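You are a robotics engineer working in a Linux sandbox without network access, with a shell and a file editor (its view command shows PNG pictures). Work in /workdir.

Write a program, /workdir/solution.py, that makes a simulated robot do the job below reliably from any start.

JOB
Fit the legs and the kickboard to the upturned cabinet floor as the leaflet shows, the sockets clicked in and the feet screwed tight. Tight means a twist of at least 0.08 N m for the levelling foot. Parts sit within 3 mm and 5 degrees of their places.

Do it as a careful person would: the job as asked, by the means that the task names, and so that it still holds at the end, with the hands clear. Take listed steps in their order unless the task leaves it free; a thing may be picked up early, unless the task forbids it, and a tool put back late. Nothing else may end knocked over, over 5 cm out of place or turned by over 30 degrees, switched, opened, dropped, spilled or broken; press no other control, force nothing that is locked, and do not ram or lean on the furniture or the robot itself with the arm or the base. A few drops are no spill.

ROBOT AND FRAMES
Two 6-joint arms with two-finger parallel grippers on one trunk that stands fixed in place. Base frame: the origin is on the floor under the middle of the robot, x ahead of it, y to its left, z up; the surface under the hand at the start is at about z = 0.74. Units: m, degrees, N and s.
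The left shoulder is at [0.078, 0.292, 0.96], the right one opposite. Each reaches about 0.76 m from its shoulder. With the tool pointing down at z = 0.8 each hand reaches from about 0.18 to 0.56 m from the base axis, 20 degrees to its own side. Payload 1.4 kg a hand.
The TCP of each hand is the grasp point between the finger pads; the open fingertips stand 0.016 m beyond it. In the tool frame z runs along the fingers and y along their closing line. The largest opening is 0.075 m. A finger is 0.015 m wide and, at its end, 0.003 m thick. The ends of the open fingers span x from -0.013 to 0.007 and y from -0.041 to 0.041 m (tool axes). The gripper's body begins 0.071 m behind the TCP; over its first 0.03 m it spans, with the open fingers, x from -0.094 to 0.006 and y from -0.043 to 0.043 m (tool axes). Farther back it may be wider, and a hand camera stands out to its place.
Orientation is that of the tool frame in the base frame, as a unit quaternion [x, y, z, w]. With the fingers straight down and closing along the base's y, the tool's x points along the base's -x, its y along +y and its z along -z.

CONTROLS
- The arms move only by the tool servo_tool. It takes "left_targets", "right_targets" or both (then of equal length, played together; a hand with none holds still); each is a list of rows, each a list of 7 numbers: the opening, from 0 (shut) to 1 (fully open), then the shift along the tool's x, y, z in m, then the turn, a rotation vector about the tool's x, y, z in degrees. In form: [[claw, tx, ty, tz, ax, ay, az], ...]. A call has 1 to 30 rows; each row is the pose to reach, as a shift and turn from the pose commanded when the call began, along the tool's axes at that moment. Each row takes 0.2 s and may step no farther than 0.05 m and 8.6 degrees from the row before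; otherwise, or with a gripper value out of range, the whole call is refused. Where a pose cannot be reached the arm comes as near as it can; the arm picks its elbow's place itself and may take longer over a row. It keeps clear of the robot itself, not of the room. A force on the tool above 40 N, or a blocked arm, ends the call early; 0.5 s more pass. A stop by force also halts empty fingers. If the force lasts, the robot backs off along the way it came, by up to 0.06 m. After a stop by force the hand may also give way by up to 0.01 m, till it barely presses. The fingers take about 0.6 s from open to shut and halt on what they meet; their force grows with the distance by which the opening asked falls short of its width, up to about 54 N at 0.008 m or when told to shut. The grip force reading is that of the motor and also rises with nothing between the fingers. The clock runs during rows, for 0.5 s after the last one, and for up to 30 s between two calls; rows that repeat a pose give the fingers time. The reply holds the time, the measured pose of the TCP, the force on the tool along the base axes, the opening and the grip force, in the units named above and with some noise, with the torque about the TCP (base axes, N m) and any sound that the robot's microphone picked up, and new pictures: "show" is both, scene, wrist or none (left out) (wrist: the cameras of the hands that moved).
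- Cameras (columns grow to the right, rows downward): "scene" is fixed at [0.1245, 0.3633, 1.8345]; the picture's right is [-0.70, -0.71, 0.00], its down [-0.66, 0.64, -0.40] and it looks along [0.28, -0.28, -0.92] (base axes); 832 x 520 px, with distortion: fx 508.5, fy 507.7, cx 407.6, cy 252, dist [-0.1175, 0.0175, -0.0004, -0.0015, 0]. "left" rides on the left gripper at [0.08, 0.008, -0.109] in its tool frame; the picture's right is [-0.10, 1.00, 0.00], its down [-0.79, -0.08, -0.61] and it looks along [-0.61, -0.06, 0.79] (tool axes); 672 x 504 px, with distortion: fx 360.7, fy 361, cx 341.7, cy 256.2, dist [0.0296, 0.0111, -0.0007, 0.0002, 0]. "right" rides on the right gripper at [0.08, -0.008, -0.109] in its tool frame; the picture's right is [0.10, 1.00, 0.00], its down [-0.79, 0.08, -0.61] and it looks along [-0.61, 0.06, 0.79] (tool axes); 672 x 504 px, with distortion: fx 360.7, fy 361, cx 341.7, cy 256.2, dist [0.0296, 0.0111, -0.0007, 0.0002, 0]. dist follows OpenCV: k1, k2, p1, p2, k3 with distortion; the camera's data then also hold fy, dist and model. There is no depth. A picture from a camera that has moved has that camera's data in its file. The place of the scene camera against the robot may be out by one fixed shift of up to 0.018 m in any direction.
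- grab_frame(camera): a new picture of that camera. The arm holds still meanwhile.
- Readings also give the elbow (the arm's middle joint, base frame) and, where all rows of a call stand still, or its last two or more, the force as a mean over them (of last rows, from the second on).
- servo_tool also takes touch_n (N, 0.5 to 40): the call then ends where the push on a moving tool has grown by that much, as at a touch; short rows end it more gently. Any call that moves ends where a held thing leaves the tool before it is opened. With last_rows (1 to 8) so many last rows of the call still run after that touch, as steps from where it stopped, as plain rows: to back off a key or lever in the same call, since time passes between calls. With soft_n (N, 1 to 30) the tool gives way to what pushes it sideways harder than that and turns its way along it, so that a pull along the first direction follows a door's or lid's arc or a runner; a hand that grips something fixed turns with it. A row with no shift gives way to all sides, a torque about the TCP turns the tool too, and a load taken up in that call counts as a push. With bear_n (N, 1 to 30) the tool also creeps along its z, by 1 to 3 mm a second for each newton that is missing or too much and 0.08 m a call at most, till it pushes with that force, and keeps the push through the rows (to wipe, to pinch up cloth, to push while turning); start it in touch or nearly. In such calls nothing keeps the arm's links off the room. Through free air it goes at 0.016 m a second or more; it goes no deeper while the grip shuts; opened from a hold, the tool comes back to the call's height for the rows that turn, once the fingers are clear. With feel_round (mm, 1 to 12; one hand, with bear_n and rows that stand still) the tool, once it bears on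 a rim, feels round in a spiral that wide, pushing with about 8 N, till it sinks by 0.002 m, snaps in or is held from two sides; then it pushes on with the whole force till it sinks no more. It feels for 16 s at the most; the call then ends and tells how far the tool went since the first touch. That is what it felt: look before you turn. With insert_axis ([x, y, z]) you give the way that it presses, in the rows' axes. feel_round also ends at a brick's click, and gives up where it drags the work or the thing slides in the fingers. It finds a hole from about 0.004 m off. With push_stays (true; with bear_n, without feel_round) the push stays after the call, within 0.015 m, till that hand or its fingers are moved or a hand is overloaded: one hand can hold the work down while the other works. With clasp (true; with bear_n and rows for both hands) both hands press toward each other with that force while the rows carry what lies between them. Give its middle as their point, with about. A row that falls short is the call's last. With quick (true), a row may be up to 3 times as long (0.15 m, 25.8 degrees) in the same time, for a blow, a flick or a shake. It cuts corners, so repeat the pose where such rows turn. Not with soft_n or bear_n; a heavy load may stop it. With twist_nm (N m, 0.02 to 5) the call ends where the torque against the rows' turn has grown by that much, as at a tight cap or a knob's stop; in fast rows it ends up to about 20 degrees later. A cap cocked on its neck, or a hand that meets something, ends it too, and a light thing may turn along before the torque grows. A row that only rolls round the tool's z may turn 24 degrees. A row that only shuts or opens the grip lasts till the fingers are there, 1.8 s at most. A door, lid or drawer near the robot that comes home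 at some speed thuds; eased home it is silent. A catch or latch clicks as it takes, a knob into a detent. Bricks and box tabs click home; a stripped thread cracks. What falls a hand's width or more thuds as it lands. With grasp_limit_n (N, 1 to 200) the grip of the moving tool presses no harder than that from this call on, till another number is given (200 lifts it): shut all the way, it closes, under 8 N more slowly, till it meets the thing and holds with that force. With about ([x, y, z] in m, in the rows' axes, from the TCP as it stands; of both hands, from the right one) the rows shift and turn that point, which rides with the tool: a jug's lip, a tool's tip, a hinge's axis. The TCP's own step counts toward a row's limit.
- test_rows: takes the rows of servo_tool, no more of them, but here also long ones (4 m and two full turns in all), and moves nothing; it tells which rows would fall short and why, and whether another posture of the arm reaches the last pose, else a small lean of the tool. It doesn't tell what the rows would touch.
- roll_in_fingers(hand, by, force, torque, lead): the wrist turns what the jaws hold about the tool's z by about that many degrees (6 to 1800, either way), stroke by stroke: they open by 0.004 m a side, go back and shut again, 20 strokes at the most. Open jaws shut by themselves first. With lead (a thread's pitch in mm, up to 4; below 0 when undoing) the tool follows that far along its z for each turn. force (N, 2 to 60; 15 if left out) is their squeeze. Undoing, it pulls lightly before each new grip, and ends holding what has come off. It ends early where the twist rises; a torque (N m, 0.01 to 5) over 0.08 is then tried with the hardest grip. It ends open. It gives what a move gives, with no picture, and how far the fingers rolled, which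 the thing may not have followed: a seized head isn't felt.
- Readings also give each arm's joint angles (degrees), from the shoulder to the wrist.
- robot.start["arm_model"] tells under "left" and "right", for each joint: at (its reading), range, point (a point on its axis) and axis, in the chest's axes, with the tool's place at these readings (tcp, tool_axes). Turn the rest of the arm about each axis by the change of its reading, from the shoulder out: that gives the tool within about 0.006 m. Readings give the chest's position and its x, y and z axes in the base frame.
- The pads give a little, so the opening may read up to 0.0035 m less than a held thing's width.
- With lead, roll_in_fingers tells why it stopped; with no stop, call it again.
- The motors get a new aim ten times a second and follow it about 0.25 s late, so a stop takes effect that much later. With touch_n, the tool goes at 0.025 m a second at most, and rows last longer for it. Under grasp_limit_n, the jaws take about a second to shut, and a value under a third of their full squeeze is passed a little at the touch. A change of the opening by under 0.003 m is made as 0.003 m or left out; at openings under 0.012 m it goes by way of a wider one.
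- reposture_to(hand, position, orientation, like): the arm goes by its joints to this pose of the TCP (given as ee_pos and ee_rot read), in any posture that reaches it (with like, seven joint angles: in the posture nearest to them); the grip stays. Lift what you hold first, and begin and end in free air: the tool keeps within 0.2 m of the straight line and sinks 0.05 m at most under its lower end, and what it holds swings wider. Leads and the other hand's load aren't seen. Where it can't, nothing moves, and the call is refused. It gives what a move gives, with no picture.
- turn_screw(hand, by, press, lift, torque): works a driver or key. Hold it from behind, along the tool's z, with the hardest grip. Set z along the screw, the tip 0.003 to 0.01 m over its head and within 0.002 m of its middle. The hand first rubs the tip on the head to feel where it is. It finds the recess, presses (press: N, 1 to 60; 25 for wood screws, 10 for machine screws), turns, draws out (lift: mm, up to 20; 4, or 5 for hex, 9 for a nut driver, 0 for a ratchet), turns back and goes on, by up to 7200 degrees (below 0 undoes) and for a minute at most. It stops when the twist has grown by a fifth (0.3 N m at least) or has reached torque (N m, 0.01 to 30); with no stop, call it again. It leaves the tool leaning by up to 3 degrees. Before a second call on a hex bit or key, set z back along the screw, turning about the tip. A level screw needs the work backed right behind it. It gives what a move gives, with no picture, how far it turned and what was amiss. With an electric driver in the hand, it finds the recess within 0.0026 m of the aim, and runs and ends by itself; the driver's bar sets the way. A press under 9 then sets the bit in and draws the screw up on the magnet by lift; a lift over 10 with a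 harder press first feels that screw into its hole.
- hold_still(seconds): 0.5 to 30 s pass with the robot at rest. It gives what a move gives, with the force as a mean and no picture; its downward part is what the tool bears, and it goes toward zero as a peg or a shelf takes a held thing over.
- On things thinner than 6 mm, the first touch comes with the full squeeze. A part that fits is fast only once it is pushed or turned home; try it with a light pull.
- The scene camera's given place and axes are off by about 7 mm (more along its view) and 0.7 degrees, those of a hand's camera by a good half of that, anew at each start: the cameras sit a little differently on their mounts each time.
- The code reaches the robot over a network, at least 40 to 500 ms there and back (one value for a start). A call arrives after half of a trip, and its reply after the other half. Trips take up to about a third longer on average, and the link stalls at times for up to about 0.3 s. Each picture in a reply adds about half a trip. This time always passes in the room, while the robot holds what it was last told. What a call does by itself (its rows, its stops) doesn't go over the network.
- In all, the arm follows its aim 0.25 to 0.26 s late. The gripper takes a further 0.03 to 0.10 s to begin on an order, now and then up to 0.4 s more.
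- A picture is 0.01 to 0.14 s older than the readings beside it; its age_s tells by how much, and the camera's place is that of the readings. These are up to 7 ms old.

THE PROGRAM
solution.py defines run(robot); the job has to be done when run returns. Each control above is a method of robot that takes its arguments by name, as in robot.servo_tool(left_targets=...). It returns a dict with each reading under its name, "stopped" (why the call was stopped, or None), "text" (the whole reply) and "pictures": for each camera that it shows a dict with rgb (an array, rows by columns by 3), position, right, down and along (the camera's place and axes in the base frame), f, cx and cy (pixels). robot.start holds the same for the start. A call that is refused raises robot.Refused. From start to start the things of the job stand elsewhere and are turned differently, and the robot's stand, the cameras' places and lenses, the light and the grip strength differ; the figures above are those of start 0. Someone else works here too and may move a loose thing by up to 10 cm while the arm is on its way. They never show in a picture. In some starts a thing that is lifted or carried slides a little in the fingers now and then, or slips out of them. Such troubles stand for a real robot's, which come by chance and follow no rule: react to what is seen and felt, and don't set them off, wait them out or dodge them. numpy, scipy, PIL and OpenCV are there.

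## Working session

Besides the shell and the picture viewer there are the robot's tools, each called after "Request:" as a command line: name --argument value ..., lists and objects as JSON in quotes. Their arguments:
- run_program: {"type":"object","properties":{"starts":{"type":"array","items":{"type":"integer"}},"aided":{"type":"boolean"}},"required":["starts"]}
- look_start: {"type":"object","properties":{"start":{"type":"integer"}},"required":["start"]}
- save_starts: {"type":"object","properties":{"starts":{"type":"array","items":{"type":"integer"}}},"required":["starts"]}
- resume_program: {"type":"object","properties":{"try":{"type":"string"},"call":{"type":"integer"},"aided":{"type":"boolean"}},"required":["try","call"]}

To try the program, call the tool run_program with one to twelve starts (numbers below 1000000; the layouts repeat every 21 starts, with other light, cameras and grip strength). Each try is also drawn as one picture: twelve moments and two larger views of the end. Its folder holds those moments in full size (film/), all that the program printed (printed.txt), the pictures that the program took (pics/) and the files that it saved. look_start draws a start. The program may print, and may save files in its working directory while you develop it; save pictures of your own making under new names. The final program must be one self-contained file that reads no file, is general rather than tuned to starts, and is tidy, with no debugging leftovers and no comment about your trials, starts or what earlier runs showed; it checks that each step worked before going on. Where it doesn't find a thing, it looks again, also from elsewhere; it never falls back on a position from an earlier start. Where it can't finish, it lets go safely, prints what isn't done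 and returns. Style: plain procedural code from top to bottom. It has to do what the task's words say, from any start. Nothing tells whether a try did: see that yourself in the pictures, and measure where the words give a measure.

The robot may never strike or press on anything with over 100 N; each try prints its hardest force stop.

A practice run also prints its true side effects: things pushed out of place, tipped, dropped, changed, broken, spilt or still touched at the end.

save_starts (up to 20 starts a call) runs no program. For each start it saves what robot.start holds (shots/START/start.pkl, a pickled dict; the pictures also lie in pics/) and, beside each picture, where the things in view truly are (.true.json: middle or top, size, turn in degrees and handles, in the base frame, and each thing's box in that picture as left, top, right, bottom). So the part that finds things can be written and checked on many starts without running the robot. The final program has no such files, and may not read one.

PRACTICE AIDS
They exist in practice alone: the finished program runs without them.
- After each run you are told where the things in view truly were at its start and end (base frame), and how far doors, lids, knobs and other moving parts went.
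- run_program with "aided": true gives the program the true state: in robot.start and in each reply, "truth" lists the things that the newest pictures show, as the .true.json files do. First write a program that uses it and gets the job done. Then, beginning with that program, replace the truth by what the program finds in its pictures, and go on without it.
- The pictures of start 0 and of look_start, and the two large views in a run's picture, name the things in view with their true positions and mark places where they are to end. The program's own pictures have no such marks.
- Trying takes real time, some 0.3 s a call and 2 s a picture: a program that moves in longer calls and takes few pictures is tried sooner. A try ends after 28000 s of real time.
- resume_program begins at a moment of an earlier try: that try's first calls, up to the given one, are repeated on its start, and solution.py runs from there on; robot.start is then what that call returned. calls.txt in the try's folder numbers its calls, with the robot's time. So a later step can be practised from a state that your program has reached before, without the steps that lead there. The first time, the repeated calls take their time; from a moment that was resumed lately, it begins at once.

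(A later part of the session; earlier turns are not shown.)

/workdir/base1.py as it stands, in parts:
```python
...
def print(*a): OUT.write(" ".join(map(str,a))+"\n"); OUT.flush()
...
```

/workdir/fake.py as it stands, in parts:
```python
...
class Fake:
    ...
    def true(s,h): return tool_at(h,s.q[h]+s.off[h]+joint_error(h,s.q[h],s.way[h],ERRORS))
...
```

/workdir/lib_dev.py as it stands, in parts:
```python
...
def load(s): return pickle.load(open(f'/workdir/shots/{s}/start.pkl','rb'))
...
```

```bash
cd /workdir; cat src/p50_calibration.py; cat hooks.py; cat exp1.py; cat build.py
```

```text
# ---------------------------------------------------------------- the floor, and calibration by it

FLOOR_TOP = TABLE + 0.016
SEATS = np.array([(-115, -75, 0), (115, -75, 0), (-115, 52, 0), (115, 52, 0)]) * MM
HOLES = np.array([seat + (x * MM, y * MM, 0) for seat in SEATS for x, y in PEGS])


def camera_at(hand, q, way, errors):
    tool = tool_at(hand, q + joint_error(hand, q, way, errors))
    return tool @ frame(turn_of(errors[9:12]), errors[6:9]) @ ARMS[hand]["seat"]


def place_view(view):
    """Put a hand camera's view where the present calibration has it."""
    hand, errors = view["hand"], ARMS[view["hand"]]["errors"]
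    view["pose"] = camera_at(hand, view["q"], view["way"], errors)
    view["tool"] = tool_at(hand, view["q"] + joint_error(hand, view["q"], view["way"], errors))
    view["own"] = hand_things(view["tool"], view["opening"])
    return view


def hand_view(hand, reply=None):
    """The view in a reply, or a new one."""
    pictures = reply["pictures"] if reply else {}
    if hand not in pictures:
        pictures = WORLD["robot"].grab_frame(camera=hand)["pictures"]
    arm = ARMS[hand]
    view = make_view(pictures[hand], None, WORLD["white"][hand])
    q = joints_for(hand, picture_pose(pictures[hand]) @ inverse(arm["seat"]))
    return place_view(dict(view, hand=hand, q=q, way=arm["way"], opening=arm["opening"]))


def scene_view():
    picture = WORLD["robot"].grab_frame(camera="scene")["pictures"]["scene"]
    view = make_view(picture, WORLD["scene"] @ picture_pose(picture), WORLD["white"]["scene"])
    return dict(view, hand=None)


def floor_things(pose):
    return [{"kind": "floor", "pose": pose}] + [
        {"kind": "holes", "pose": pose @ frame(place=seat)} for seat in SEATS]


def dark_dots(view, height, radius):
    """Pixels of the dark dots that could be round holes of that radius at that height."""
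    grey = cv2.GaussianBlur(view["rgb"].mean(2), (0, 0), 0.7)
    size = 2 * int(radius * view["f"][0] / (view["pose"][2, 3] - height) * 1.6) + 7
    ground = cv2.morphologyEx(grey, cv2.MORPH_CLOSE,
                              cv2.getStructuringElement(cv2.MORPH_ELLIPSE, (size, size)))
    _, _, stats, middles = cv2.connectedComponentsWithStats((grey < 0.72 * ground).astype(np.uint8))
    rays = to_rays(view, middles)
    depth = (view["pose"][2, 3] - height) / np.maximum(-rays[:, 2], 0.05)
    area = np.pi * (radius * view["f"][0] / depth) ** 2 * np.maximum(-rays[:, 2], 0.05)
    filled = stats[:, 4] > 0.4 * stats[:, 2] * stats[:, 3]
    return middles[filled & (stats[:, 4] > 0.3 * area) & (stats[:, 4] < 2.5 * area)]


def floor_guesses(view):
    """Floor poses that would explain the holes in a view, the likeliest first."""
    pixels = dark_dots(view, FLOOR_TOP, 0.0047)
    if len(pixels) < 6:
        return []
    dots = on_level(view, pixels, FLOOR_TOP)
    first, second = np.nonzero(np.triu(np.abs(cdist(dots, dots) - 0.0566) < 0.008))
    middles = (dots[first] + dots[second]) / 2
    middles = middles[(np.abs(cdist(middles, dots) - 0.0283) < 0.005).sum(1) >= 3]
    found = {}
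    for (a, b), (k, l) in product(combinations(middles, 2), permutations(SEATS, 2)):
        if abs(np.linalg.norm(a - b) / np.linalg.norm(k - l) - 1) < 0.12:
            turn = rot_z(np.arctan2(*(b - a)[1::-1]) - np.arctan2(*(l - k)[1::-1]))
            pose = frame(turn, (a + b) / 2 - turn @ (k + l) / 2)
            apart = cdist(apply(pose, HOLES), dots)
            holes = np.nonzero(apart.min(1) < 0.014)[0]
            if len(holes) >= 6:
                found[tuple(zip(holes, apart.argmin(1)[holes]))] = pose
    guesses = []
    for pairs in sorted(found, key=len, reverse=True)[:6]:
        holes, seen = np.array(pairs).T
        pose = found[pairs]
        for width in (8, 4, 2, 1, 1):
            points = apply(pose, HOLES[holes])
            miss = pixels[seen] - project(view, points)
            weight = np.tile(1 / (1 + (miss ** 2).sum(1) / width ** 2), 2)
            rows = np.vstack([edge_rows(view, points, np.tile(normal, (len(points), 1)), pose[:3, 3])
                              for normal in np.eye(2)])
            pose = moved(pose, np.linalg.solve((rows.T * weight) @ rows
                                               + np.diag(spread(10, 2) ** -2),
                                               rows.T @ (weight * miss.T.ravel())))
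        guesses.append(pose)
    return guesses


def sight_floor(view):
    """The floor's fit in a view: from where it is known to be, else from its holes."""
    others = [t for t in obstacles(WORLD["floor"]) if t["kind"] in SHAPES]
    slack = spread(15, 2) if view["hand"] else spread(20, 1)
    if WORLD["floor"]:
        fit = fit_edges([view], floor_things(WORLD["floor"]["pose"]), others, slack, (8, 4, 2, 2))
        if fit["share"] > 0.7 and fit["count"] > 80:
            return fit
    fits = [fit_edges([view], floor_things(guess), others, slack, (8, 4, 2))
            for guess in floor_guesses(view)]
    fits = [fit for fit in fits if fit["share"] > 0.58 and fit["count"] > 60]
    return max(fits, key=lambda fit: fit["count"] * fit["share"], default=None)


def balance_white(view, pose):
    """Scale a camera's colours so that the floor comes out white."""
    spots = apply(pose, box(np.linspace(-0.16, 0.16, 17), np.linspace(-0.11, 0.11, 12), [0]))
    pixels = project(view, spots)
    pixels = pixels[inside_picture(view, pixels, 2)].astype(int)
    colours = view["rgb"][pixels[:, 1], pixels[:, 0]]
    level = colours.sum(1)
    white = np.median(colours[level >= np.percentile(level, 60)], 0)
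    WORLD["white"][view["hand"] or "scene"] *= white
    view["rgb"] /= white


def add_sighting(view, fit):
    """Keep where the floor puts the camera, and how sure that is."""
    arm = fit["pose"][:3, 3] - view["pose"][:3, 3]
    carry = np.block([[np.eye(3), np.cross(arm, np.eye(3)).T], [np.zeros((3, 3)), np.eye(3)]])
    doubt = carry @ np.linalg.inv(fit["info"] / 4 + np.diag(spread(50, 10) ** -2)) @ carry.T
    rows = jacobian(view["hand"], view["q"], view["pose"][:3, 3])
    doubt += rows @ rows.T * (0.06 * DEG) ** 2 + np.diag(spread(0.2, 0.03) ** 2)
    WORLD["sightings"].append({
        "hand": view["hand"], "q": view["q"], "way": view["way"],
        "camera": inverse(fit["pose"]) @ view["pose"],
        "weight": np.linalg.cholesky(np.linalg.inv(doubt)).T})


def calibrate():
    """Fit both arms' errors and the floor's place to all sightings."""
    start = WORLD["floor"]["pose"]
    count = len(ERRORS)
    groups = [(hand, k * count, {key: np.array([s[key] for s in WORLD["sightings"]
                                                 if s["hand"] == hand])
                                 for key in ("q", "way", "camera", "weight")})
              for k, hand in enumerate(HANDS)]

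    def floor_of(x):
        return frame(rot_z(yaw_of(start) + 0.1 * x[-1]),
                     (*(start[:2, 3] + 0.1 * x[-3:-1]), FLOOR_TOP))

    def misses(x):
        parts = [x]
        for hand, at, seen in groups:
            if len(seen["q"]):
                cameras = camera_at(hand, seen["q"], seen["way"],
                                    ERRORS + ERROR_SPREAD * x[at:at + count])
                miss = (seen["weight"] @ step_between(cameras, floor_of(x) @ seen["camera"])[..., None])
                parts.append((miss / (1 + (miss ** 2).sum(1, keepdims=True) / 40) ** 0.35).ravel())
        return np.concatenate(parts)

    x = np.concatenate([(ARMS[hand]["errors"] - ERRORS) / ERROR_SPREAD for hand in HANDS]
                       + [np.zeros(3)])
    x = least_squares(misses, x, method="lm", max_nfev=12 * len(x), xtol=1e-4, ftol=1e-4).x
    for hand, at, _ in groups:
        ARMS[hand]["errors"] = ERRORS + ERROR_SPREAD * x[at:at + count]
    move_floor(floor_of(x))


def move_floor(pose):
    change = pose @ inverse(WORLD["floor"]["pose"])
    for thing in WORLD["things"]:
        if thing is WORLD["floor"] or thing.get("fitted"):
            thing["pose"] = change @ thing["pose"]


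def know_floor(view, fit):
    """Begin with a level floor where a first view has it."""
    eye, place = view["pose"][:3, 3], fit["pose"][:3, 3]
    place = eye + (place - eye) * (FLOOR_TOP - eye[2]) / (place[2] - eye[2])
    WORLD["floor"] = {"kind": "floor", "pose": frame(rot_z(yaw_of(fit["pose"])), place)}
    WORLD["things"].append(WORLD["floor"])


def lookouts(hand, point, distances, count, wide=1.0):
    """Random postures from which the hand's camera has the point clear of the fingers."""
    random = WORLD["random"]
    bearing = np.arctan2(*(point - SHOULDER[hand])[1::-1])
    turns = hand_turn(bearing + wide * random.uniform(-80, 80, count) * DEG,
                      random.uniform(-35, 40, count) * DEG,
                      wide * random.uniform(-35, 35, count) * DEG)
    spots = np.c_[wide * random.uniform(-0.3, 0.3, count), random.uniform(-0.42, -0.15, count),
                  np.ones(count)]
    spots = apply(ARMS[hand]["seat"], unit(spots) * random.uniform(*distances, (count, 1)))
    postures = joints_for(hand, frame(turns, point - (turns @ spots[..., None])[..., 0]))
    return postures[leeway(postures) > 3 * DEG]


def high_and_clear(hand, postures, height):
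    """Those postures that keep the hand above all that may stand on the table."""
    tips = apply(tool_at(hand, postures), hand_balls(WIDEST)[:, :3])
    postures = postures[(tips[..., 2] - 0.8 * np.maximum(tips[..., 0] - 0.55, 0)).min(1) > height]
    return postures[room(hand, postures) > 0.04]


def calibration_tour(hand, count=12):
    """Look at the floor from postures that differ as much as they can."""
    middle = WORLD["floor"]["pose"][:3, 3] if WORLD["floor"] else np.array([0.38, 0.06, FLOOR_TOP])
    postures = high_and_clear(hand, lookouts(hand, middle, (0.28, 0.42), 3000), 0.935)
    scale = np.array([3.0, 1.5, 1.0, 1.0, 1.5, 0.7])
    chosen = [np.argmin(np.abs((postures - np.median(postures, 0)) * scale).sum(1))]
    while len(chosen) < count:
        chosen.append(np.argmax(cdist(postures * scale, postures[chosen] * scale).min(1)))
    todo, seen = list(postures[chosen]), 0
    while todo:
        near = int(np.argmin([np.abs(q - posture(hand)).sum() for q in todo])) if seen else 0
        view = hand_view(hand, travel(hand, todo.pop(near), rest=2, show="wrist"))
        fit = sight_floor(view)
        if fit is None:
            continue
        if not WORLD["floor"]:
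            know_floor(view, fit)
        if not seen:
            balance_white(view, fit["pose"])
        seen += 1
        add_sighting(view, fit)
        calibrate()
        WORLD["views"].append(view)
    if seen < count // 2:
        raise RuntimeError("the %s camera doesn't find the cabinet floor" % hand)


import pickle as _pk, time as _time, traceback as _tb, os as _os
np.set_printoptions(suppress=True,linewidth=250,precision=2)
cv2.setNumThreads(1)
_OUT=open('out.txt','w'); _LOG=open('log.pkl','wb'); _N=[0,0]; _os.makedirs('fits',exist_ok=True)
def dbg(*a):
    _OUT.write('%d %.0fs '%(_N[0],WORLD['reply']['clock'])+' '.join('%.2f'%x if isinstance(x,float) else str(x) for x in a)+'\n'); _OUT.flush()
def mmd(step): return np.r_[np.asarray(step[:3])/MM,np.asarray(step[3:])/DEG].round(1)
_KNOWN=('_ee_pos','_ee_rot','_wrist_force','_mean force','_wrist_torque','_opening','_grasp_force','_joint angles','_elbow',' z of')
class _Proxy:
    def __init__(s,r): s.r=r; s.start=r.start; s.Refused=r.Refused
    def __getattr__(s,name):
        def f(**k):
            r=getattr(s.r,name)(**k); _N[0]+=1
            for c,p in r.get('pictures',{}).items(): p['call']=(_N[0],c)
            slim={a:({c:{x:y for x,y in p.items() if x!='rgb'} for c,p in b.items()} if a=='pictures' else b) for a,b in r.items()}
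            _pk.dump(('call',_N[0],name,k,slim),_LOG); _LOG.flush()
            ex={a:b for a,b in r.items() if not a.endswith(_KNOWN) and a not in ('text','clock','truth','pictures','chest position','chest axes','stops so far') and b is not None}
            if ex: dbg('!',name,ex)
            return r
        return f
_make_view=make_view
def make_view(picture,pose,white):
    v=_make_view(picture,pose,white); v['call']=picture.get('call'); v['white']=np.array(white); return v
def slim_view(v): return {k:x for k,x in v.items() if k!='rgb'}
def _draw(view,things,others,size=300):
    pts,n,c=visible_edges(view,list(things),list(others),2,2.0); U=project(view,pts)
    im=(255*np.clip(view['rgb']*.85,0,1)**.6).astype(np.uint8)
    m=project(view,apply(things[0]['pose'],np.vstack([p['points'] for p in SHAPES[things[0]['kind']]]))); m=np.clip(m,0,im.shape[1::-1]); lo,hi=m.min(0),m.max(0); c=(lo+hi)/2; half=max(hi-lo)/2+15
    if half>150: size*=2
    scale=size/2/half; o=c-half
    im=cv2.warpAffine(im,np.array([[scale,0,-o[0]*scale],[0,scale,-o[1]*scale]]),(size,size),flags=cv2.INTER_CUBIC)
    for u in (U-o)*scale: cv2.circle(im,(int(u[0]*16),int(u[1]*16)),10,(255,0,0),-1,cv2.LINE_AA,4)
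    return np.ascontiguousarray(im[::-1,::-1]) if view.get('hand') else im
def dbg_fit(tag,views,things,others,fit):
    ch=fit['pose']@inverse(things[0]['pose']); placed=[{'kind':t['kind'],'pose':ch@t['pose']} for t in things]
    sd=np.sqrt(np.diag(np.linalg.inv(fit['info']+np.diag(spread(50,20)**-2.))))
    dbg('fit',tag,things[0]['kind'],'%.2f'%fit['share'],fit['count'],'d',mmd(step_between(things[0]['pose'],fit['pose'])),'sd',mmd(sd),'at',(fit['pose'][:3,3]/MM).round(1),'%.1f'%(yaw_of(fit['pose'])/DEG),'%.1f'%(tilt_of(fit['pose'])/DEG))
    _pk.dump(('fit',_N[0],tag,[slim_view(v) for v in views],[dict(t) for t in things],[dict(t) for t in others],fit),_LOG); _LOG.flush()
    _N[1]+=1; im=_draw(views[-1],placed,others); cv2.putText(im,'%d %s %.2f'%(_N[0],tag,fit['share']),(3,14),0,.45,(255,255,0),1)
    cv2.imwrite('fits/%04d_%03d_%s_%s.jpg'%(_N[0],_N[1],tag,things[0]['kind']),im[...,::-1])
def dbg_arm(tag,hand,goal=None):
    a=ARMS[hand]; r=WORLD['reply']; T=tool_now(hand)
    dbg(tag,hand[0],'tcp',(T[:3,3]/MM).round(1),*(['err',mmd(step_between(goal,T))] if goal is not None else []),'lag',((a['aim']-a['q'])/DEG).round(1),'F',np.round(r.get(hand+'_mean force',r[hand+'_wrist_force']),1),'T',r[hand+'_wrist_torque'],'o',round(a['opening']/MM,1),r[hand+'_grasp_force'])
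def dbg_state():
    _pk.dump(('state',_N[0],{k:v for k,v in WORLD.items() if k not in ('robot','reply','views')},ARMS),_LOG); _LOG.flush()
def _logged(run):
    def wrapped(robot):
        t=_time.process_time()
        try: run(_Proxy(robot))
        except Exception: _OUT.write(_tb.format_exc()); print('CRASH',_tb.format_exc()[-300:])
        _OUT.write('cpu %.0f s\n'%(_time.process_time()-t)); _OUT.flush()
    return wrapped
_KINDS={'cabinet leg':'leg','leg socket':'socket','levelling foot':'foot','plinth clip':'clip','cabinet floor':'floor','green kickboard':'board'}
def truth_things(reply):
    out=[]
    tr=reply['truth']
    for t in tr:
        k=_KINDS[t['name']]; T=frame(rot_z(t['yaw']*DEG),[*t['centre'][:2],t['foot_top_z'][0]])
        if k=='floor': T[2,3]=.756
        if k=='board': T=T@frame(place=(0,.0045,0))
        if k=='clip': T=T@frame(place=(0,-.0115,0))
        out.append({'kind':k,'pose':T,'tilt':t['tilt']})
    return out
def dbg_truth(kind,near,reply=None):
    r=reply or WORLD['reply']
    if 'truth' not in r: return
    c=[t for t in r['truth'] if _KINDS[t['name']]==kind]
    if c:
        t=min(c,key=lambda t:np.linalg.norm(np.array(t['centre'][:2])-near[:2])); dbg('   truth',kind,t['centre'],t['foot_top_z'],'yaw',t['yaw'],'tilt',t['tilt'])
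import pickle
HOLD={"socket":(0.0345,0.045),"leg":(0.075,0.032),"clip":(0.019,0.040),"foot":(0.058,0.054)}
def shown(*but): return [t for t in obstacles(*but) if t['kind'] in SHAPES]
def refit(tag,view,thing,slack,reaches=(10,5,3,2)):
    fit=fit_edges([view],[thing],shown(thing),slack,reaches); dbg_fit(tag,[view],[thing],shown(thing),fit); return fit
def setup(robot,hands):
    begin(robot)
    for h in HANDS:
        v=hand_view(h,robot.start); fit=sight_floor(v)
        if fit and not WORLD['floor']: know_floor(v,fit)
    th=truth_things(robot.start)
    WORLD['things']+=[t for t in th if t['kind']!='floor']
    for h in HANDS: park(h)
    for h in hands:
        calibration_tour(h); park(h)
        e=ARMS[h]['errors']; dbg('cal',h,e[:6]/DEG,mmd(e[6:12]),e[12:18]/DEG,e[18:]*100,'floor',WORLD['floor']['pose'][:3,3]/MM,yaw_of(WORLD['floor']['pose'])/DEG)
    dbg_truth('floor',np.zeros(2),robot.start)
    WORLD['views']=[]
def plan(hand,thing,targets,want=12):
    z,w=HOLD[thing['kind']]
    yaw,pitch=[a.ravel()*DEG for a in np.meshgrid(np.arange(0,360,5.),np.arange(-30,50,4.))]
    G=frame(hand_turn(yaw,pitch),apply(thing['pose'],(0,0,z)))
    ok=(leeway(joints_for(hand,G))>3*DEG)&(leeway(joints_for(hand,shifted(G,.06*UP)))>0)
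    if thing['kind']=='clip': ok&=np.abs(G[:,:3,1]@thing['pose'][:3,0])>.82
    G=G[ok]; G=G[hand_gaps(G,min(w+.02,.075),obstacles(thing))>.0005]
    best=None
    for T in targets:
        P=T@inverse(thing['pose'])@G; q=joints_for(hand,P); ok=(leeway(q)>3*DEG)&(leeway(joints_for(hand,shifted(P,(.1 if thing['kind']=='clip' else .05)*UP)))>0)
        if not ok.any(): continue
        _,pl,ax=chain(hand,q); lev=np.linalg.norm(pl[:,4,:2]-T[:2,3],axis=1)+np.linalg.norm(pl[:,3,:2]-T[:2,3],axis=1)
        c=np.where(ok,lev+.01*np.abs(q[:,5]),9); i=c.argmin()
        if best is None or c[i]<best[0]: best=(c[i],G[i],T,q[i])
    dbg('plan',thing['kind'],best[0],best[3]/DEG)
    return best[1],best[2]
def pick(hand,thing,targets):
    z,w=HOLD[thing['kind']]; G,T=plan(hand,thing,targets)
    H=shifted(G,.06*UP)
    v=hand_view(hand,travel(hand,joints_for(hand,H),claw=min(w+.02,.075)/WIDEST,rest=2,show='wrist'))
    fit=refit('look',v,thing,np.r_[.02,.02,.002,.2*DEG,.2*DEG,.2]); dbg_truth(thing['kind'],thing['pose'][:2,3])
    thing['pose']=frame(rot_z(yaw_of(fit['pose'])),(*fit['pose'][:2,3],thing['pose'][2,3]))
    G=frame(G[:3,:3],apply(thing['pose'],(0,0,z)))
    glide(hand,shifted(G,.012*UP)); glide(hand,G,.2); settle(hand,G,.0012); dbg_arm('at grasp',hand,G)
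    set_claw(hand,0,6); dbg_arm('shut',hand,G)
    ARMS[hand]['held']={'thing':thing,'grip':inverse(tool_now(hand))@thing['pose']}
    glide(hand,H); return T
def sight(hand,tag):
    held=ARMS[hand]['held']; thing=held['thing']
    v=hand_view(hand,send(hand,np.array([ARMS[hand]['aim']]),show='wrist'))
    thing['pose']=v['tool']@held['grip']
    oth=shown(WORLD['floor'])+[thing]
    ff=fit_edges([v],floor_things(WORLD['floor']['pose']),oth,spread(3,.4),(6,3,2)); dbg_fit(tag,[v],floor_things(WORLD['floor']['pose']),oth,ff)
    add_sighting(v,ff); calibrate(); place_view(v); thing['pose']=v['tool']@held['grip']
    fit=refit(tag,v,thing,spread(2,2),(8,4,2,2)); held['grip']=inverse(v['tool'])@fit['pose']; thing['pose']=fit['pose']
    dbg_truth(thing['kind'],thing['pose'][:2,3])
def part_now(hand): return tool_now(hand)@ARMS[hand]['held']['grip']
def seat(k,z=0.,turn=0.): return WORLD['floor']['pose']@frame(rot_z(turn),SEATS[k]+z*UP)
def show(tag,hand,T):
    a=ARMS[hand]; r=WORLD['reply']
    dbg(tag,'part err',mmd(step_between(T,part_now(hand))),'lag',((a['aim']-a['q'])/DEG).round(1),'F',np.round(r.get(hand+'_mean force',r[hand+'_wrist_force']),1),'T',r[hand+'_wrist_torque'])
def press(hand,T,force,rest=2,**k):
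    G=T@inverse(ARMS[hand]['held']['grip']); q=joints_for(hand,G)
    tq=jacobian(hand,q,T[:3,3])[:3].T@(-force*UP)
    return follow(hand,q,.3,load=tq,free=False,rest=rest,**k)
def hover(hand,k,z,turn,up):
    T=seat(k,z,turn); g=lambda T:T@inverse(ARMS[hand]['held']['grip'])
    travel(hand,joints_for(hand,g(shifted(T,(up+.022)*UP))),rest=2); sight(hand,'hover')
    T=seat(k,z,turn); glide(hand,g(shifted(T,(up+.004)*UP)),.2); settle(hand,g(shifted(T,(up+.004)*UP)),.001,ARMS[hand]['held']['grip'][:3,3]); sight(hand,'low')
    T=seat(k,z,turn); settle(hand,g(shifted(T,(up+.003)*UP)),.0008,ARMS[hand]['held']['grip'][:3,3]); show('aligned',hand,T); return T
def release(hand,w):
    thing=ARMS[hand]['held']['thing']; thing['pose']=part_now(hand); ARMS[hand]['held']=None
    G=tool_now(hand); set_claw(hand,w); dbg_arm('open',hand,G); glide(hand,shifted(G,.055*UP),rest=2,show='wrist'); dbg_truth(thing['kind'],thing['pose'][:2,3]); return thing
def run(robot):
    setup(robot,['left']); h='left'
    socks=sorted([t for t in WORLD['things'] if t['kind']=='socket'],key=lambda t:np.linalg.norm(t['pose'][:2,3]-(.35,.3)))
    for n,k in enumerate((0,2,1)):
        s=socks[n]; T=pick(h,s,[seat(k,-.008,a*np.pi/2) for a in range(4)]); turn=yaw_of(inverse(WORLD['floor']['pose'])@T)
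        T=hover(h,k,-.008,turn,.008)
        if n==2:
            g=shifted(T,[.002,.002,.011])@inverse(ARMS[h]['held']['grip']); settle(h,g,.001); show('off',h,T)
            send(h,np.array([ARMS[h]['aim']]*3),bear_n=25,feel_round=5,insert_axis=(tool_at(h,ARMS[h]['aim'])[:3,:3].T@-UP).tolist(),show='wrist'); show('felt',h,T); dbg(WORLD['reply']['text'][-600:]); dbg_truth('socket',T[:2,3])
            take_aim(h); show('aim',h,T); send(h,np.array([ARMS[h]['aim']]*2)); show('aim',h,T)
        else:
            for z,f in ((.008,0),(.006,1),(.004,3),(.002,6),(0,10),(0,15),(0,20),(0,25),(0,30),(0,0)):
                press(h,shifted(T,z*UP),f,**({'show':'wrist'} if f in (6,30) else {})); show('press %g'%f,h,T); dbg_truth('socket',T[:2,3])
        t=release(h,.065); t['fitted']=True
        v=hand_view(h,WORLD['reply']); refit('done',v,t,spread(3,3))
    dbg_state()
import sys,glob,re
# build.py release | build.py dev [extra.py]
src=''.join(open(f).read() for f in sorted(glob.glob('/workdir/src/p*.py')))
if sys.argv[1]=='release':
    src=''.join(l for l in src.splitlines(True) if not l.rstrip().endswith('#D')).rstrip()+'\n'
else:
    src+='\n'+open('/workdir/hooks.py').read()+''.join('\n'+open(f).read() for f in sys.argv[2:])+'\nrun=_logged(run)\n'
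compile(src,'solution.py','exec'); open('/workdir/solution.py','w').write(src); print(len(src.splitlines()),'lines')
```

View /workdir/start0/pics/000_scene.png

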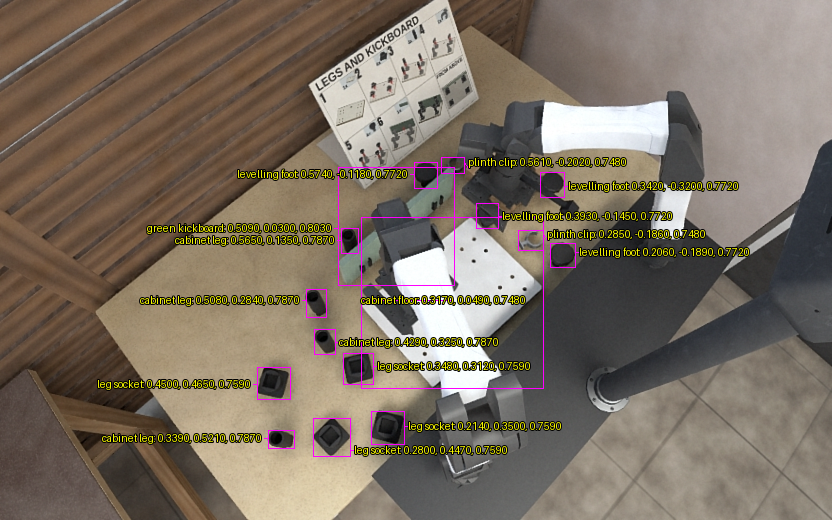

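```bash
cd /workdir; cat fake.py dev.py lib_dev.py sheet.py; ls runs; ls shots/0 shots/0/pics; python3 -c "
import json;d=json.load(open('shots/0/pics/000_scene.true.json'));print(str(d)[:900])"
```

```text
"""Kinematic stand-in for the robot, for logic tests: python3 fake.py START [START..] runs solution.py"""
import sys, os, runpy, pickle, numpy as np, cv2
sys.path.insert(0,'/workdir')
import dev as D
from dev import *
from lib_dev import load, truth
KINDS={'cabinet leg':'leg','leg socket':'socket','levelling foot':'foot','plinth clip':'clip','cabinet floor':'floor','green kickboard':'board'}
NAMES={v:k for k,v in KINDS.items()}
def things_of(s):
    out=[]
    for t in truth(s):
        k=KINDS[t['name']]; T=frame(rot_z(t['yaw']*DEG),[*t['centre'][:2],t['foot_top_z'][0]])
        if k=='floor': T[2,3]=.756
        if k=='board': T=T@frame(place=(0,.0045,0))
        if k=='clip': T=T@frame(place=(0,-.0115,0))
        out.append({'kind':k,'pose':T})
    return out
class Refused(Exception): pass
class Fake:
    Refused=Refused
    def __init__(s,n):
        s.r0=load(n); s.things=things_of(n); s.rng=np.random.default_rng(n); s.clock=0.
        s.q={h:read_joints(h,s.r0) for h in HANDS}; s.cmd={h:tool_at(h,s.q[h]) for h in HANDS}
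        s.off={h:s.rng.normal(0,1.*DEG,6) for h in HANDS}; s.open={h:.075 for h in HANDS}; s.held={h:None for h in HANDS}
        s.X={h:inverse(s.cmd[h])@picture_pose(s.r0['pictures'][h]) for h in HANDS}; s.way={h:np.zeros(6) for h in HANDS}
        s.start=s.reply(['scene','left','right'])
    def true(s,h): return tool_at(h,s.q[h]+s.off[h]+joint_error(h,s.q[h],s.way[h],ERRORS))
    def pic(s,c):
        p=dict(s.r0['pictures'][c]); p['dist']=np.zeros(5); own=[]
        if c=='scene': T=picture_pose(p)
        else:
            R=tool_at(c,s.q[c])@s.X[c]; T=s.true(c)@s.X[c]; p.update(position=R[:3,3],right=R[:3,0],down=R[:3,1],along=R[:3,2]); own=hand_things(s.true(c),s.open[c])
        H,W=p['rgb'].shape[:2]; v=make_view(p,T,1); im=np.zeros((2*H,2*W,3),np.uint8); im[:]=COLOURS[TOP]*190
        fl=[t for t in s.things if t['kind']=='floor'][0]; items=[]
        for t in floor_things(fl['pose'])+[t for t in s.things if t is not fl]+own:
            for pc in SHAPES.get(t['kind'],[]):
                P=apply(inverse(T)@t['pose'],pc['points'])
                if P[:,2].max()<.02: continue
                if P[:,2].min()<.02:
                    E=apply(inverse(T)@t['pose'],pc['edges']); E=E[(E[:,0,2]-.02)*(E[:,1,2]-.02)<0]
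                    P=np.vstack([P[P[:,2]>=.02],E[:,0]+(E[:,1]-E[:,0])*((.02-E[:,0,2])/(E[:,1,2]-E[:,0,2]))[:,None]])
                d=np.linalg.norm(apply(t['pose'],pc['middle'])-T[:3,3])
                if t['kind'] in('floor','holes'): d={RIM:30,WHITE:20,HOLE:10}[pc['material']]
                if t['kind']=='board' and pc['material']==BLACK: d=np.linalg.norm(apply(t['pose'],(0,0,.057))-T[:3,3])+(1e-4 if apply(inverse(t['pose']),T[:3,3])[1]>0 else -1e-4)
                items.append((d,to_pixels(v,P[:,:2]/P[:,2:]),pc['material']))
        for d,U,m in sorted(items,key=lambda a:-a[0]):
            cv2.fillConvexPoly(im,cv2.convexHull(np.round(np.clip(U*2+.5,-2e4,2e4)*16).astype(np.int32)),(COLOURS[m]*190).tolist(),8,4)
        p['rgb']=cv2.GaussianBlur(cv2.resize(im,(W,H),interpolation=cv2.INTER_AREA),(0,0),.7); return p
    def reply(s,cams=()):
        r={'stopped':None,'text':'','clock':s.clock,'pictures':{c:s.pic(c) for c in cams}}
        for h in HANDS:
            T=tool_at(h,s.q[h]); r.update({h+'_ee_pos':T[:3,3].round(4),h+'_ee_rot':Rotation.from_matrix(T[:3,:3]).as_quat().round(3),h+'_joint angles':np.insert(s.q[h]/DEG,2,0).round(1),h+'_opening':s.open[h],h+'_grasp_force':50. if s.held[h] else 0.,h+'_wrist_force':[0,0,0],h+'_mean force':[0,0,0],h+'_wrist_torque':[0,0,0]})
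        r['truth']=[{'name':NAMES[t['kind']],'centre':apply(t['pose'],{'clip':(0,.0115,0),'board':(0,-.0045,0)}.get(t['kind'],(0,0,0))).round(3).tolist(),'foot_top_z':[round(t['pose'][2,3],3),0],'yaw':round(yaw_of(t['pose'])/DEG),'tilt':round(tilt_of(t['pose'])/DEG)} for t in s.things if t['kind'] in NAMES]
        return r
    def grab_frame(s,camera): return {'pictures':{camera:s.pic(camera)}}
    def hold_still(s,seconds): s.clock+=seconds; return s.reply()
    def goto(s,h,T):
        c=joints_for(h,T); s.cmd[h]=T
        if np.abs(tool_at(h,c)-T).max()>1e-4 or leeway(c)<-6.5*DEG: print('FAKE out of reach',h,c/DEG)
        s.q[h]=np.clip(s.q[h],c-FRICTION,c+FRICTION); s.way[h]=np.tanh(3*(c-s.q[h])/FRICTION)
        if s.held[h]: s.held[h][0]['pose']=s.true(h)@s.held[h][1]
    def reposture_to(s,hand,position,orientation): s.goto(hand,frame(Rotation.from_quat(orientation).as_matrix(),position)); return s.reply()
    def servo_tool(s,show=None,**k):
        moved=[]
        for h in HANDS:
            rows=k.get(h+'_targets')
            if not rows: continue
            moved.append(h); C=s.cmd[h]; last=C; assert 1<=len(rows)<=30
            for row in rows:
                T=C@frame(turn_of(np.array(row[4:])*DEG),row[1:4]); d=step_between(last,T); last=T
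                if np.linalg.norm(d[:3])>.05 or np.linalg.norm(d[3:])>8.6*DEG: raise Refused('step %s'%d)
                s.goto(h,T); s.clock+=.2; w=row[0]*.075
                if s.held[h] and w>s.open[h]: s.held[h]=None
                if not s.held[h]:
                    if w<s.open[h]:
                        for t in s.things:
                            wd={'socket':.045,'leg':.032,'clip':.04,'foot':.054,'board':.016}.get(t['kind'])
                            if wd and w<wd<s.open[h] and distance_to(t,apply(s.true(h),[(0,0,.01)]))[0]<0.001: s.held[h]=(t,inverse(s.true(h))@t['pose']); w=wd
                    s.open[h]=w
        s.clock+=.7
        return s.reply({'wrist':moved,'scene':['scene'],'both':moved+['scene']}.get(show,[]))
if __name__=='__main__':
    for n in map(int,sys.argv[1:]):
        d=f'/workdir/tmp/fake{n}'; os.system(f'rm -rf {d}; mkdir -p {d}'); os.chdir(d)
        runpy.run_path('/workdir/solution.py')['run'](Fake(n))
import glob as _g, pickle, json, sys
from lib_dev import *
for _f in sorted(_g.glob('/workdir/src/p*.py')): exec(compile(open(_f).read(),_f,'exec'))
np.set_printoptions(suppress=True,linewidth=200,precision=2)
def rep_cam(p):
    U,_,V=np.linalg.svd(np.array([p['right'],p['down'],p['along']]).T); return frame(U@V,p['position'])
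def rep_tool(r,h): return frame(Rotation.from_quat(r[h+'_ee_rot']).as_matrix(),r[h+'_ee_pos'])
def draw(view,things,others=(),scale=3,crop=True,size=None,gamma=.7):
    pts,n,c=visible_edges(view,list(things),list(others),2,1.5); U=project(view,pts)
    im=(255*np.clip(view['rgb']*.85,0,1)**gamma).astype(np.uint8)
    if crop:
        m=project(view,apply(things[0]['pose'],np.vstack([p['points'] for p in SHAPES[things[0]['kind']]]))); lo,hi=m.min(0),m.max(0); c=(lo+hi)/2; half=min(max(hi-lo)/2+12,330); scale=(size or 380)/2/half; o=c-half; sz=(size or 380,)*2
    else: o=np.zeros(2); sz=(int(im.shape[1]*scale),int(im.shape[0]*scale))
    im=cv2.warpAffine(im,np.array([[scale,0,-o[0]*scale],[0,scale,-o[1]*scale]]),sz,flags=cv2.INTER_CUBIC)
    for u in (U-o)*scale: cv2.circle(im,(int(u[0]*16),int(u[1]*16)),10,(255,0,0),-1,cv2.LINE_AA,4)
    return im
def readlog(run):
    f=open(f'/workdir/{run}/log.pkl','rb'); out=[]
    while True:
        try: out.append(pickle.load(f))
        except EOFError: return out
def full_view(run,v):
    import glob
    n,c=v['call']; f=f'/workdir/{run}/pics/%03d_%s.png'%(n,c)
    return dict(v,rgb=cv2.imread(f)[...,::-1].astype(np.float32)/np.float32(v['white']))
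import pickle, json, numpy as np, cv2
def load(s): return pickle.load(open(f'/workdir/shots/{s}/start.pkl','rb'))
def truth(s,c='scene'): return json.load(open(f'/workdir/shots/{s}/pics/000_{c}.true.json'))['things']
def save(n,im): cv2.imwrite(f'/workdir/tmp/{n}.png',im[...,::-1] if im.ndim==3 else im)
def grid(ims,w):
    ims=list(ims)
    while len(ims)%w: ims.append(np.zeros_like(ims[0]))
    return np.vstack([np.hstack(ims[i:i+w]) for i in range(0,len(ims),w)])
import sys,glob,cv2,numpy as np
# sheet.py RUN pattern [cols] [size]
fs=sorted(sum([glob.glob(f'/workdir/{sys.argv[1]}/fits/*{p}*') for p in sys.argv[2].split(',')],[])); w=int(sys.argv[3]) if len(sys.argv)>3 else 5; z=int(sys.argv[4]) if len(sys.argv)>4 else 300
ims=[cv2.resize(cv2.imread(f),(z,z),interpolation=cv2.INTER_AREA) for f in fs]
while len(ims)%w: ims.append(ims[0]*0)
cv2.imwrite('/workdir/tmp/a.png',np.vstack([np.hstack(ims[i:i+w]) for i in range(0,len(ims),w)])); print(len(fs))
002_start1
004_start0
005_start0
006_start11
006_start15
006_start3
007_start11
008_start15
009_start0
010_start0
011_start0
shots/0:
pics
start.pkl

shots/0/pics:
000_left.json
000_left.png
000_left.true.json
000_right.json
000_right.png
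000_right.true.json
000_scene.json
000_scene.png
000_scene.true.json
{'time_s': 0.0, 'things': [{'name': 'cabinet floor', 'centre': [0.317, 0.049, 0.748], 'size': [0.34, 0.24, 0.016], 'yaw': -93.0, 'tilt': 0, 'foot_top_z': [0.74, 0.756], 'box': [361, 217, 543, 388]}, {'name': 'cabinet leg', 'centre': [0.508, 0.284, 0.787], 'size': [0.032, 0.032, 0.095], 'yaw': 170.0, 'tilt': 0, 'foot_top_z': [0.74, 0.835], 'box': [306, 289, 326, 317]}, {'name': 'cabinet leg', 'centre': [0.565, 0.135, 0.787], 'size': [0.032, 0.032, 0.095], 'yaw': 162.0, 'tilt': 0, 'foot_top_z': [0.74, 0.835], 'box': [341, 228, 358, 253]}, {'name': 'cabinet leg', 'centre': [0.429, 0.325, 0.787], 'size': [0.032, 0.032, 0.095], 'yaw': -28.0, 'tilt': 0, 'foot_top_z': [0.74, 0.835], 'box': [314, 329, 335, 354]}, {'name': 'cabinet leg', 'centre': [0.339, 0.521, 0.787], 'size': [0.032, 0.032, 0.095], 'yaw': -50.0, 'tilt': 0, 'foot_top_z': [0.74, 0.835], 'box': [268, 430, 294, 448]}, {'name': 'pli
```

```bash
cd /workdir; grep -l test_rows runs/*/calls.txt; grep -h -A3 "would" runs/*/printed.txt | cut -c1-600 | head -20; grep -h "out of reach" runs/011_start0/out.txt | cut -c1-500 | head -4; python3 - <<'E'
from dev import *
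import pprint
r=load(0); am=r['arm_model']; pprint.pprint(am['left'],width=200,compact=True); print(r.keys())
E
```

```text
runs/004_start0/calls.txt
{'stopped': None, 'text': 'right hand would fall short: row 1 (row 1: the arm is stretched; short by 0.389 m and 0.0 degrees; no clear posture reaches the last pose from here)', 'right hand would fall short': 'row 1 (row 1: the arm is stretched; short by 0.389 m and 0.0 degrees; no clear posture reaches the last pose from here)', 'truth': [{'name': 'cabinet floor', 'centre': [0.317, 0.049, 0.748], 'size': [0.34, 0.24, 0.016], 'yaw': -93.0, 'tilt': 0, 'foot_top_z': [0.74, 0.756]}, {'name': 'cabinet leg', 'centre': [0.508, 0.284, 0.787], 'size': [0.032, 0.032, 0.095], 'yaw': 170.0, 'tilt': 0, 'f
52 96s ! servo_tool {'left hand out of reach, approached as far as the arm can': "row 5 (row 5: the arm would meet the robot's body; short by 0.03 m and 7.0 degrees)"}
54 101s ! servo_tool {'left hand out of reach, approached as far as the arm can': "row 7 (row 7: the arm would meet the robot's body; short by 0.007 m and 1.0 degrees)"}
55 103s ! servo_tool {'left hand out of reach, approached as far as the arm can': "row 4 (row 4: the arm would meet the robot's body; short by 0.006 m and 1.0 degrees)"}
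56 104s ! servo_tool {'left hand out of reach, approached as far as the arm can': "row 4 (row 4: the arm would meet the robot's body; short by 0.013 m and 2.0 degrees)"}
{'at': [24.12, 3.93, 0.0, 96.6, 78.83, 88.97, 23.82],
 'axis': [[0.0, 0.0, -1.0], [0.4086, 0.9127, 0.0], [0.0, 0.0, 0.0], [0.4086, 0.9127, 0.0], [0.4086, 0.9127, 0.0], [0.9127, -0.4086, 0.0112], [-0.0028, 0.021, 0.9998]],
 'point': [[0.06, 0.3, -0.0409], [0.0782, 0.2918, 0.0], [0.0782, 0.2918, 0.0], [0.0948, 0.2844, 0.2634], [0.3246, 0.1815, 0.2776], [0.3614, 0.1651, 0.2041], [0.3255, 0.1805, 0.1683]],
 'range': [[-148.0, 173.0], [-88.0, 118.0], [0.0, 0.0], [2.0, 175.0], [-88.0, 88.0], [2.0, 178.0], [-118.0, 118.0]],
 'slides': [False, False, False, False, False, False, False],
 'tcp': [0.2819, 0.1779, 0.0372],
 'tool_axes': [[-1.0, 0.0053, -0.0029], [0.0054, 0.9998, -0.021], [0.0028, -0.021, -0.9998]]}
dict_keys(['stopped', 'text', 'clock', 'left_ee_pos', 'left_ee_rot', 'left_wrist_force', 'left_wrist_torque', 'left_opening', 'left_grasp_force', 'left_joint angles', 'left_elbow', 'right_ee_pos', 'right_ee_rot', 'right_wrist_force', 'right_wrist_torque', 'right_opening', 'right_grasp_force', 'right_joint angles', 'right_elbow', 'chest position', 'chest axes', 'pictures', 'arm_model'])
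```

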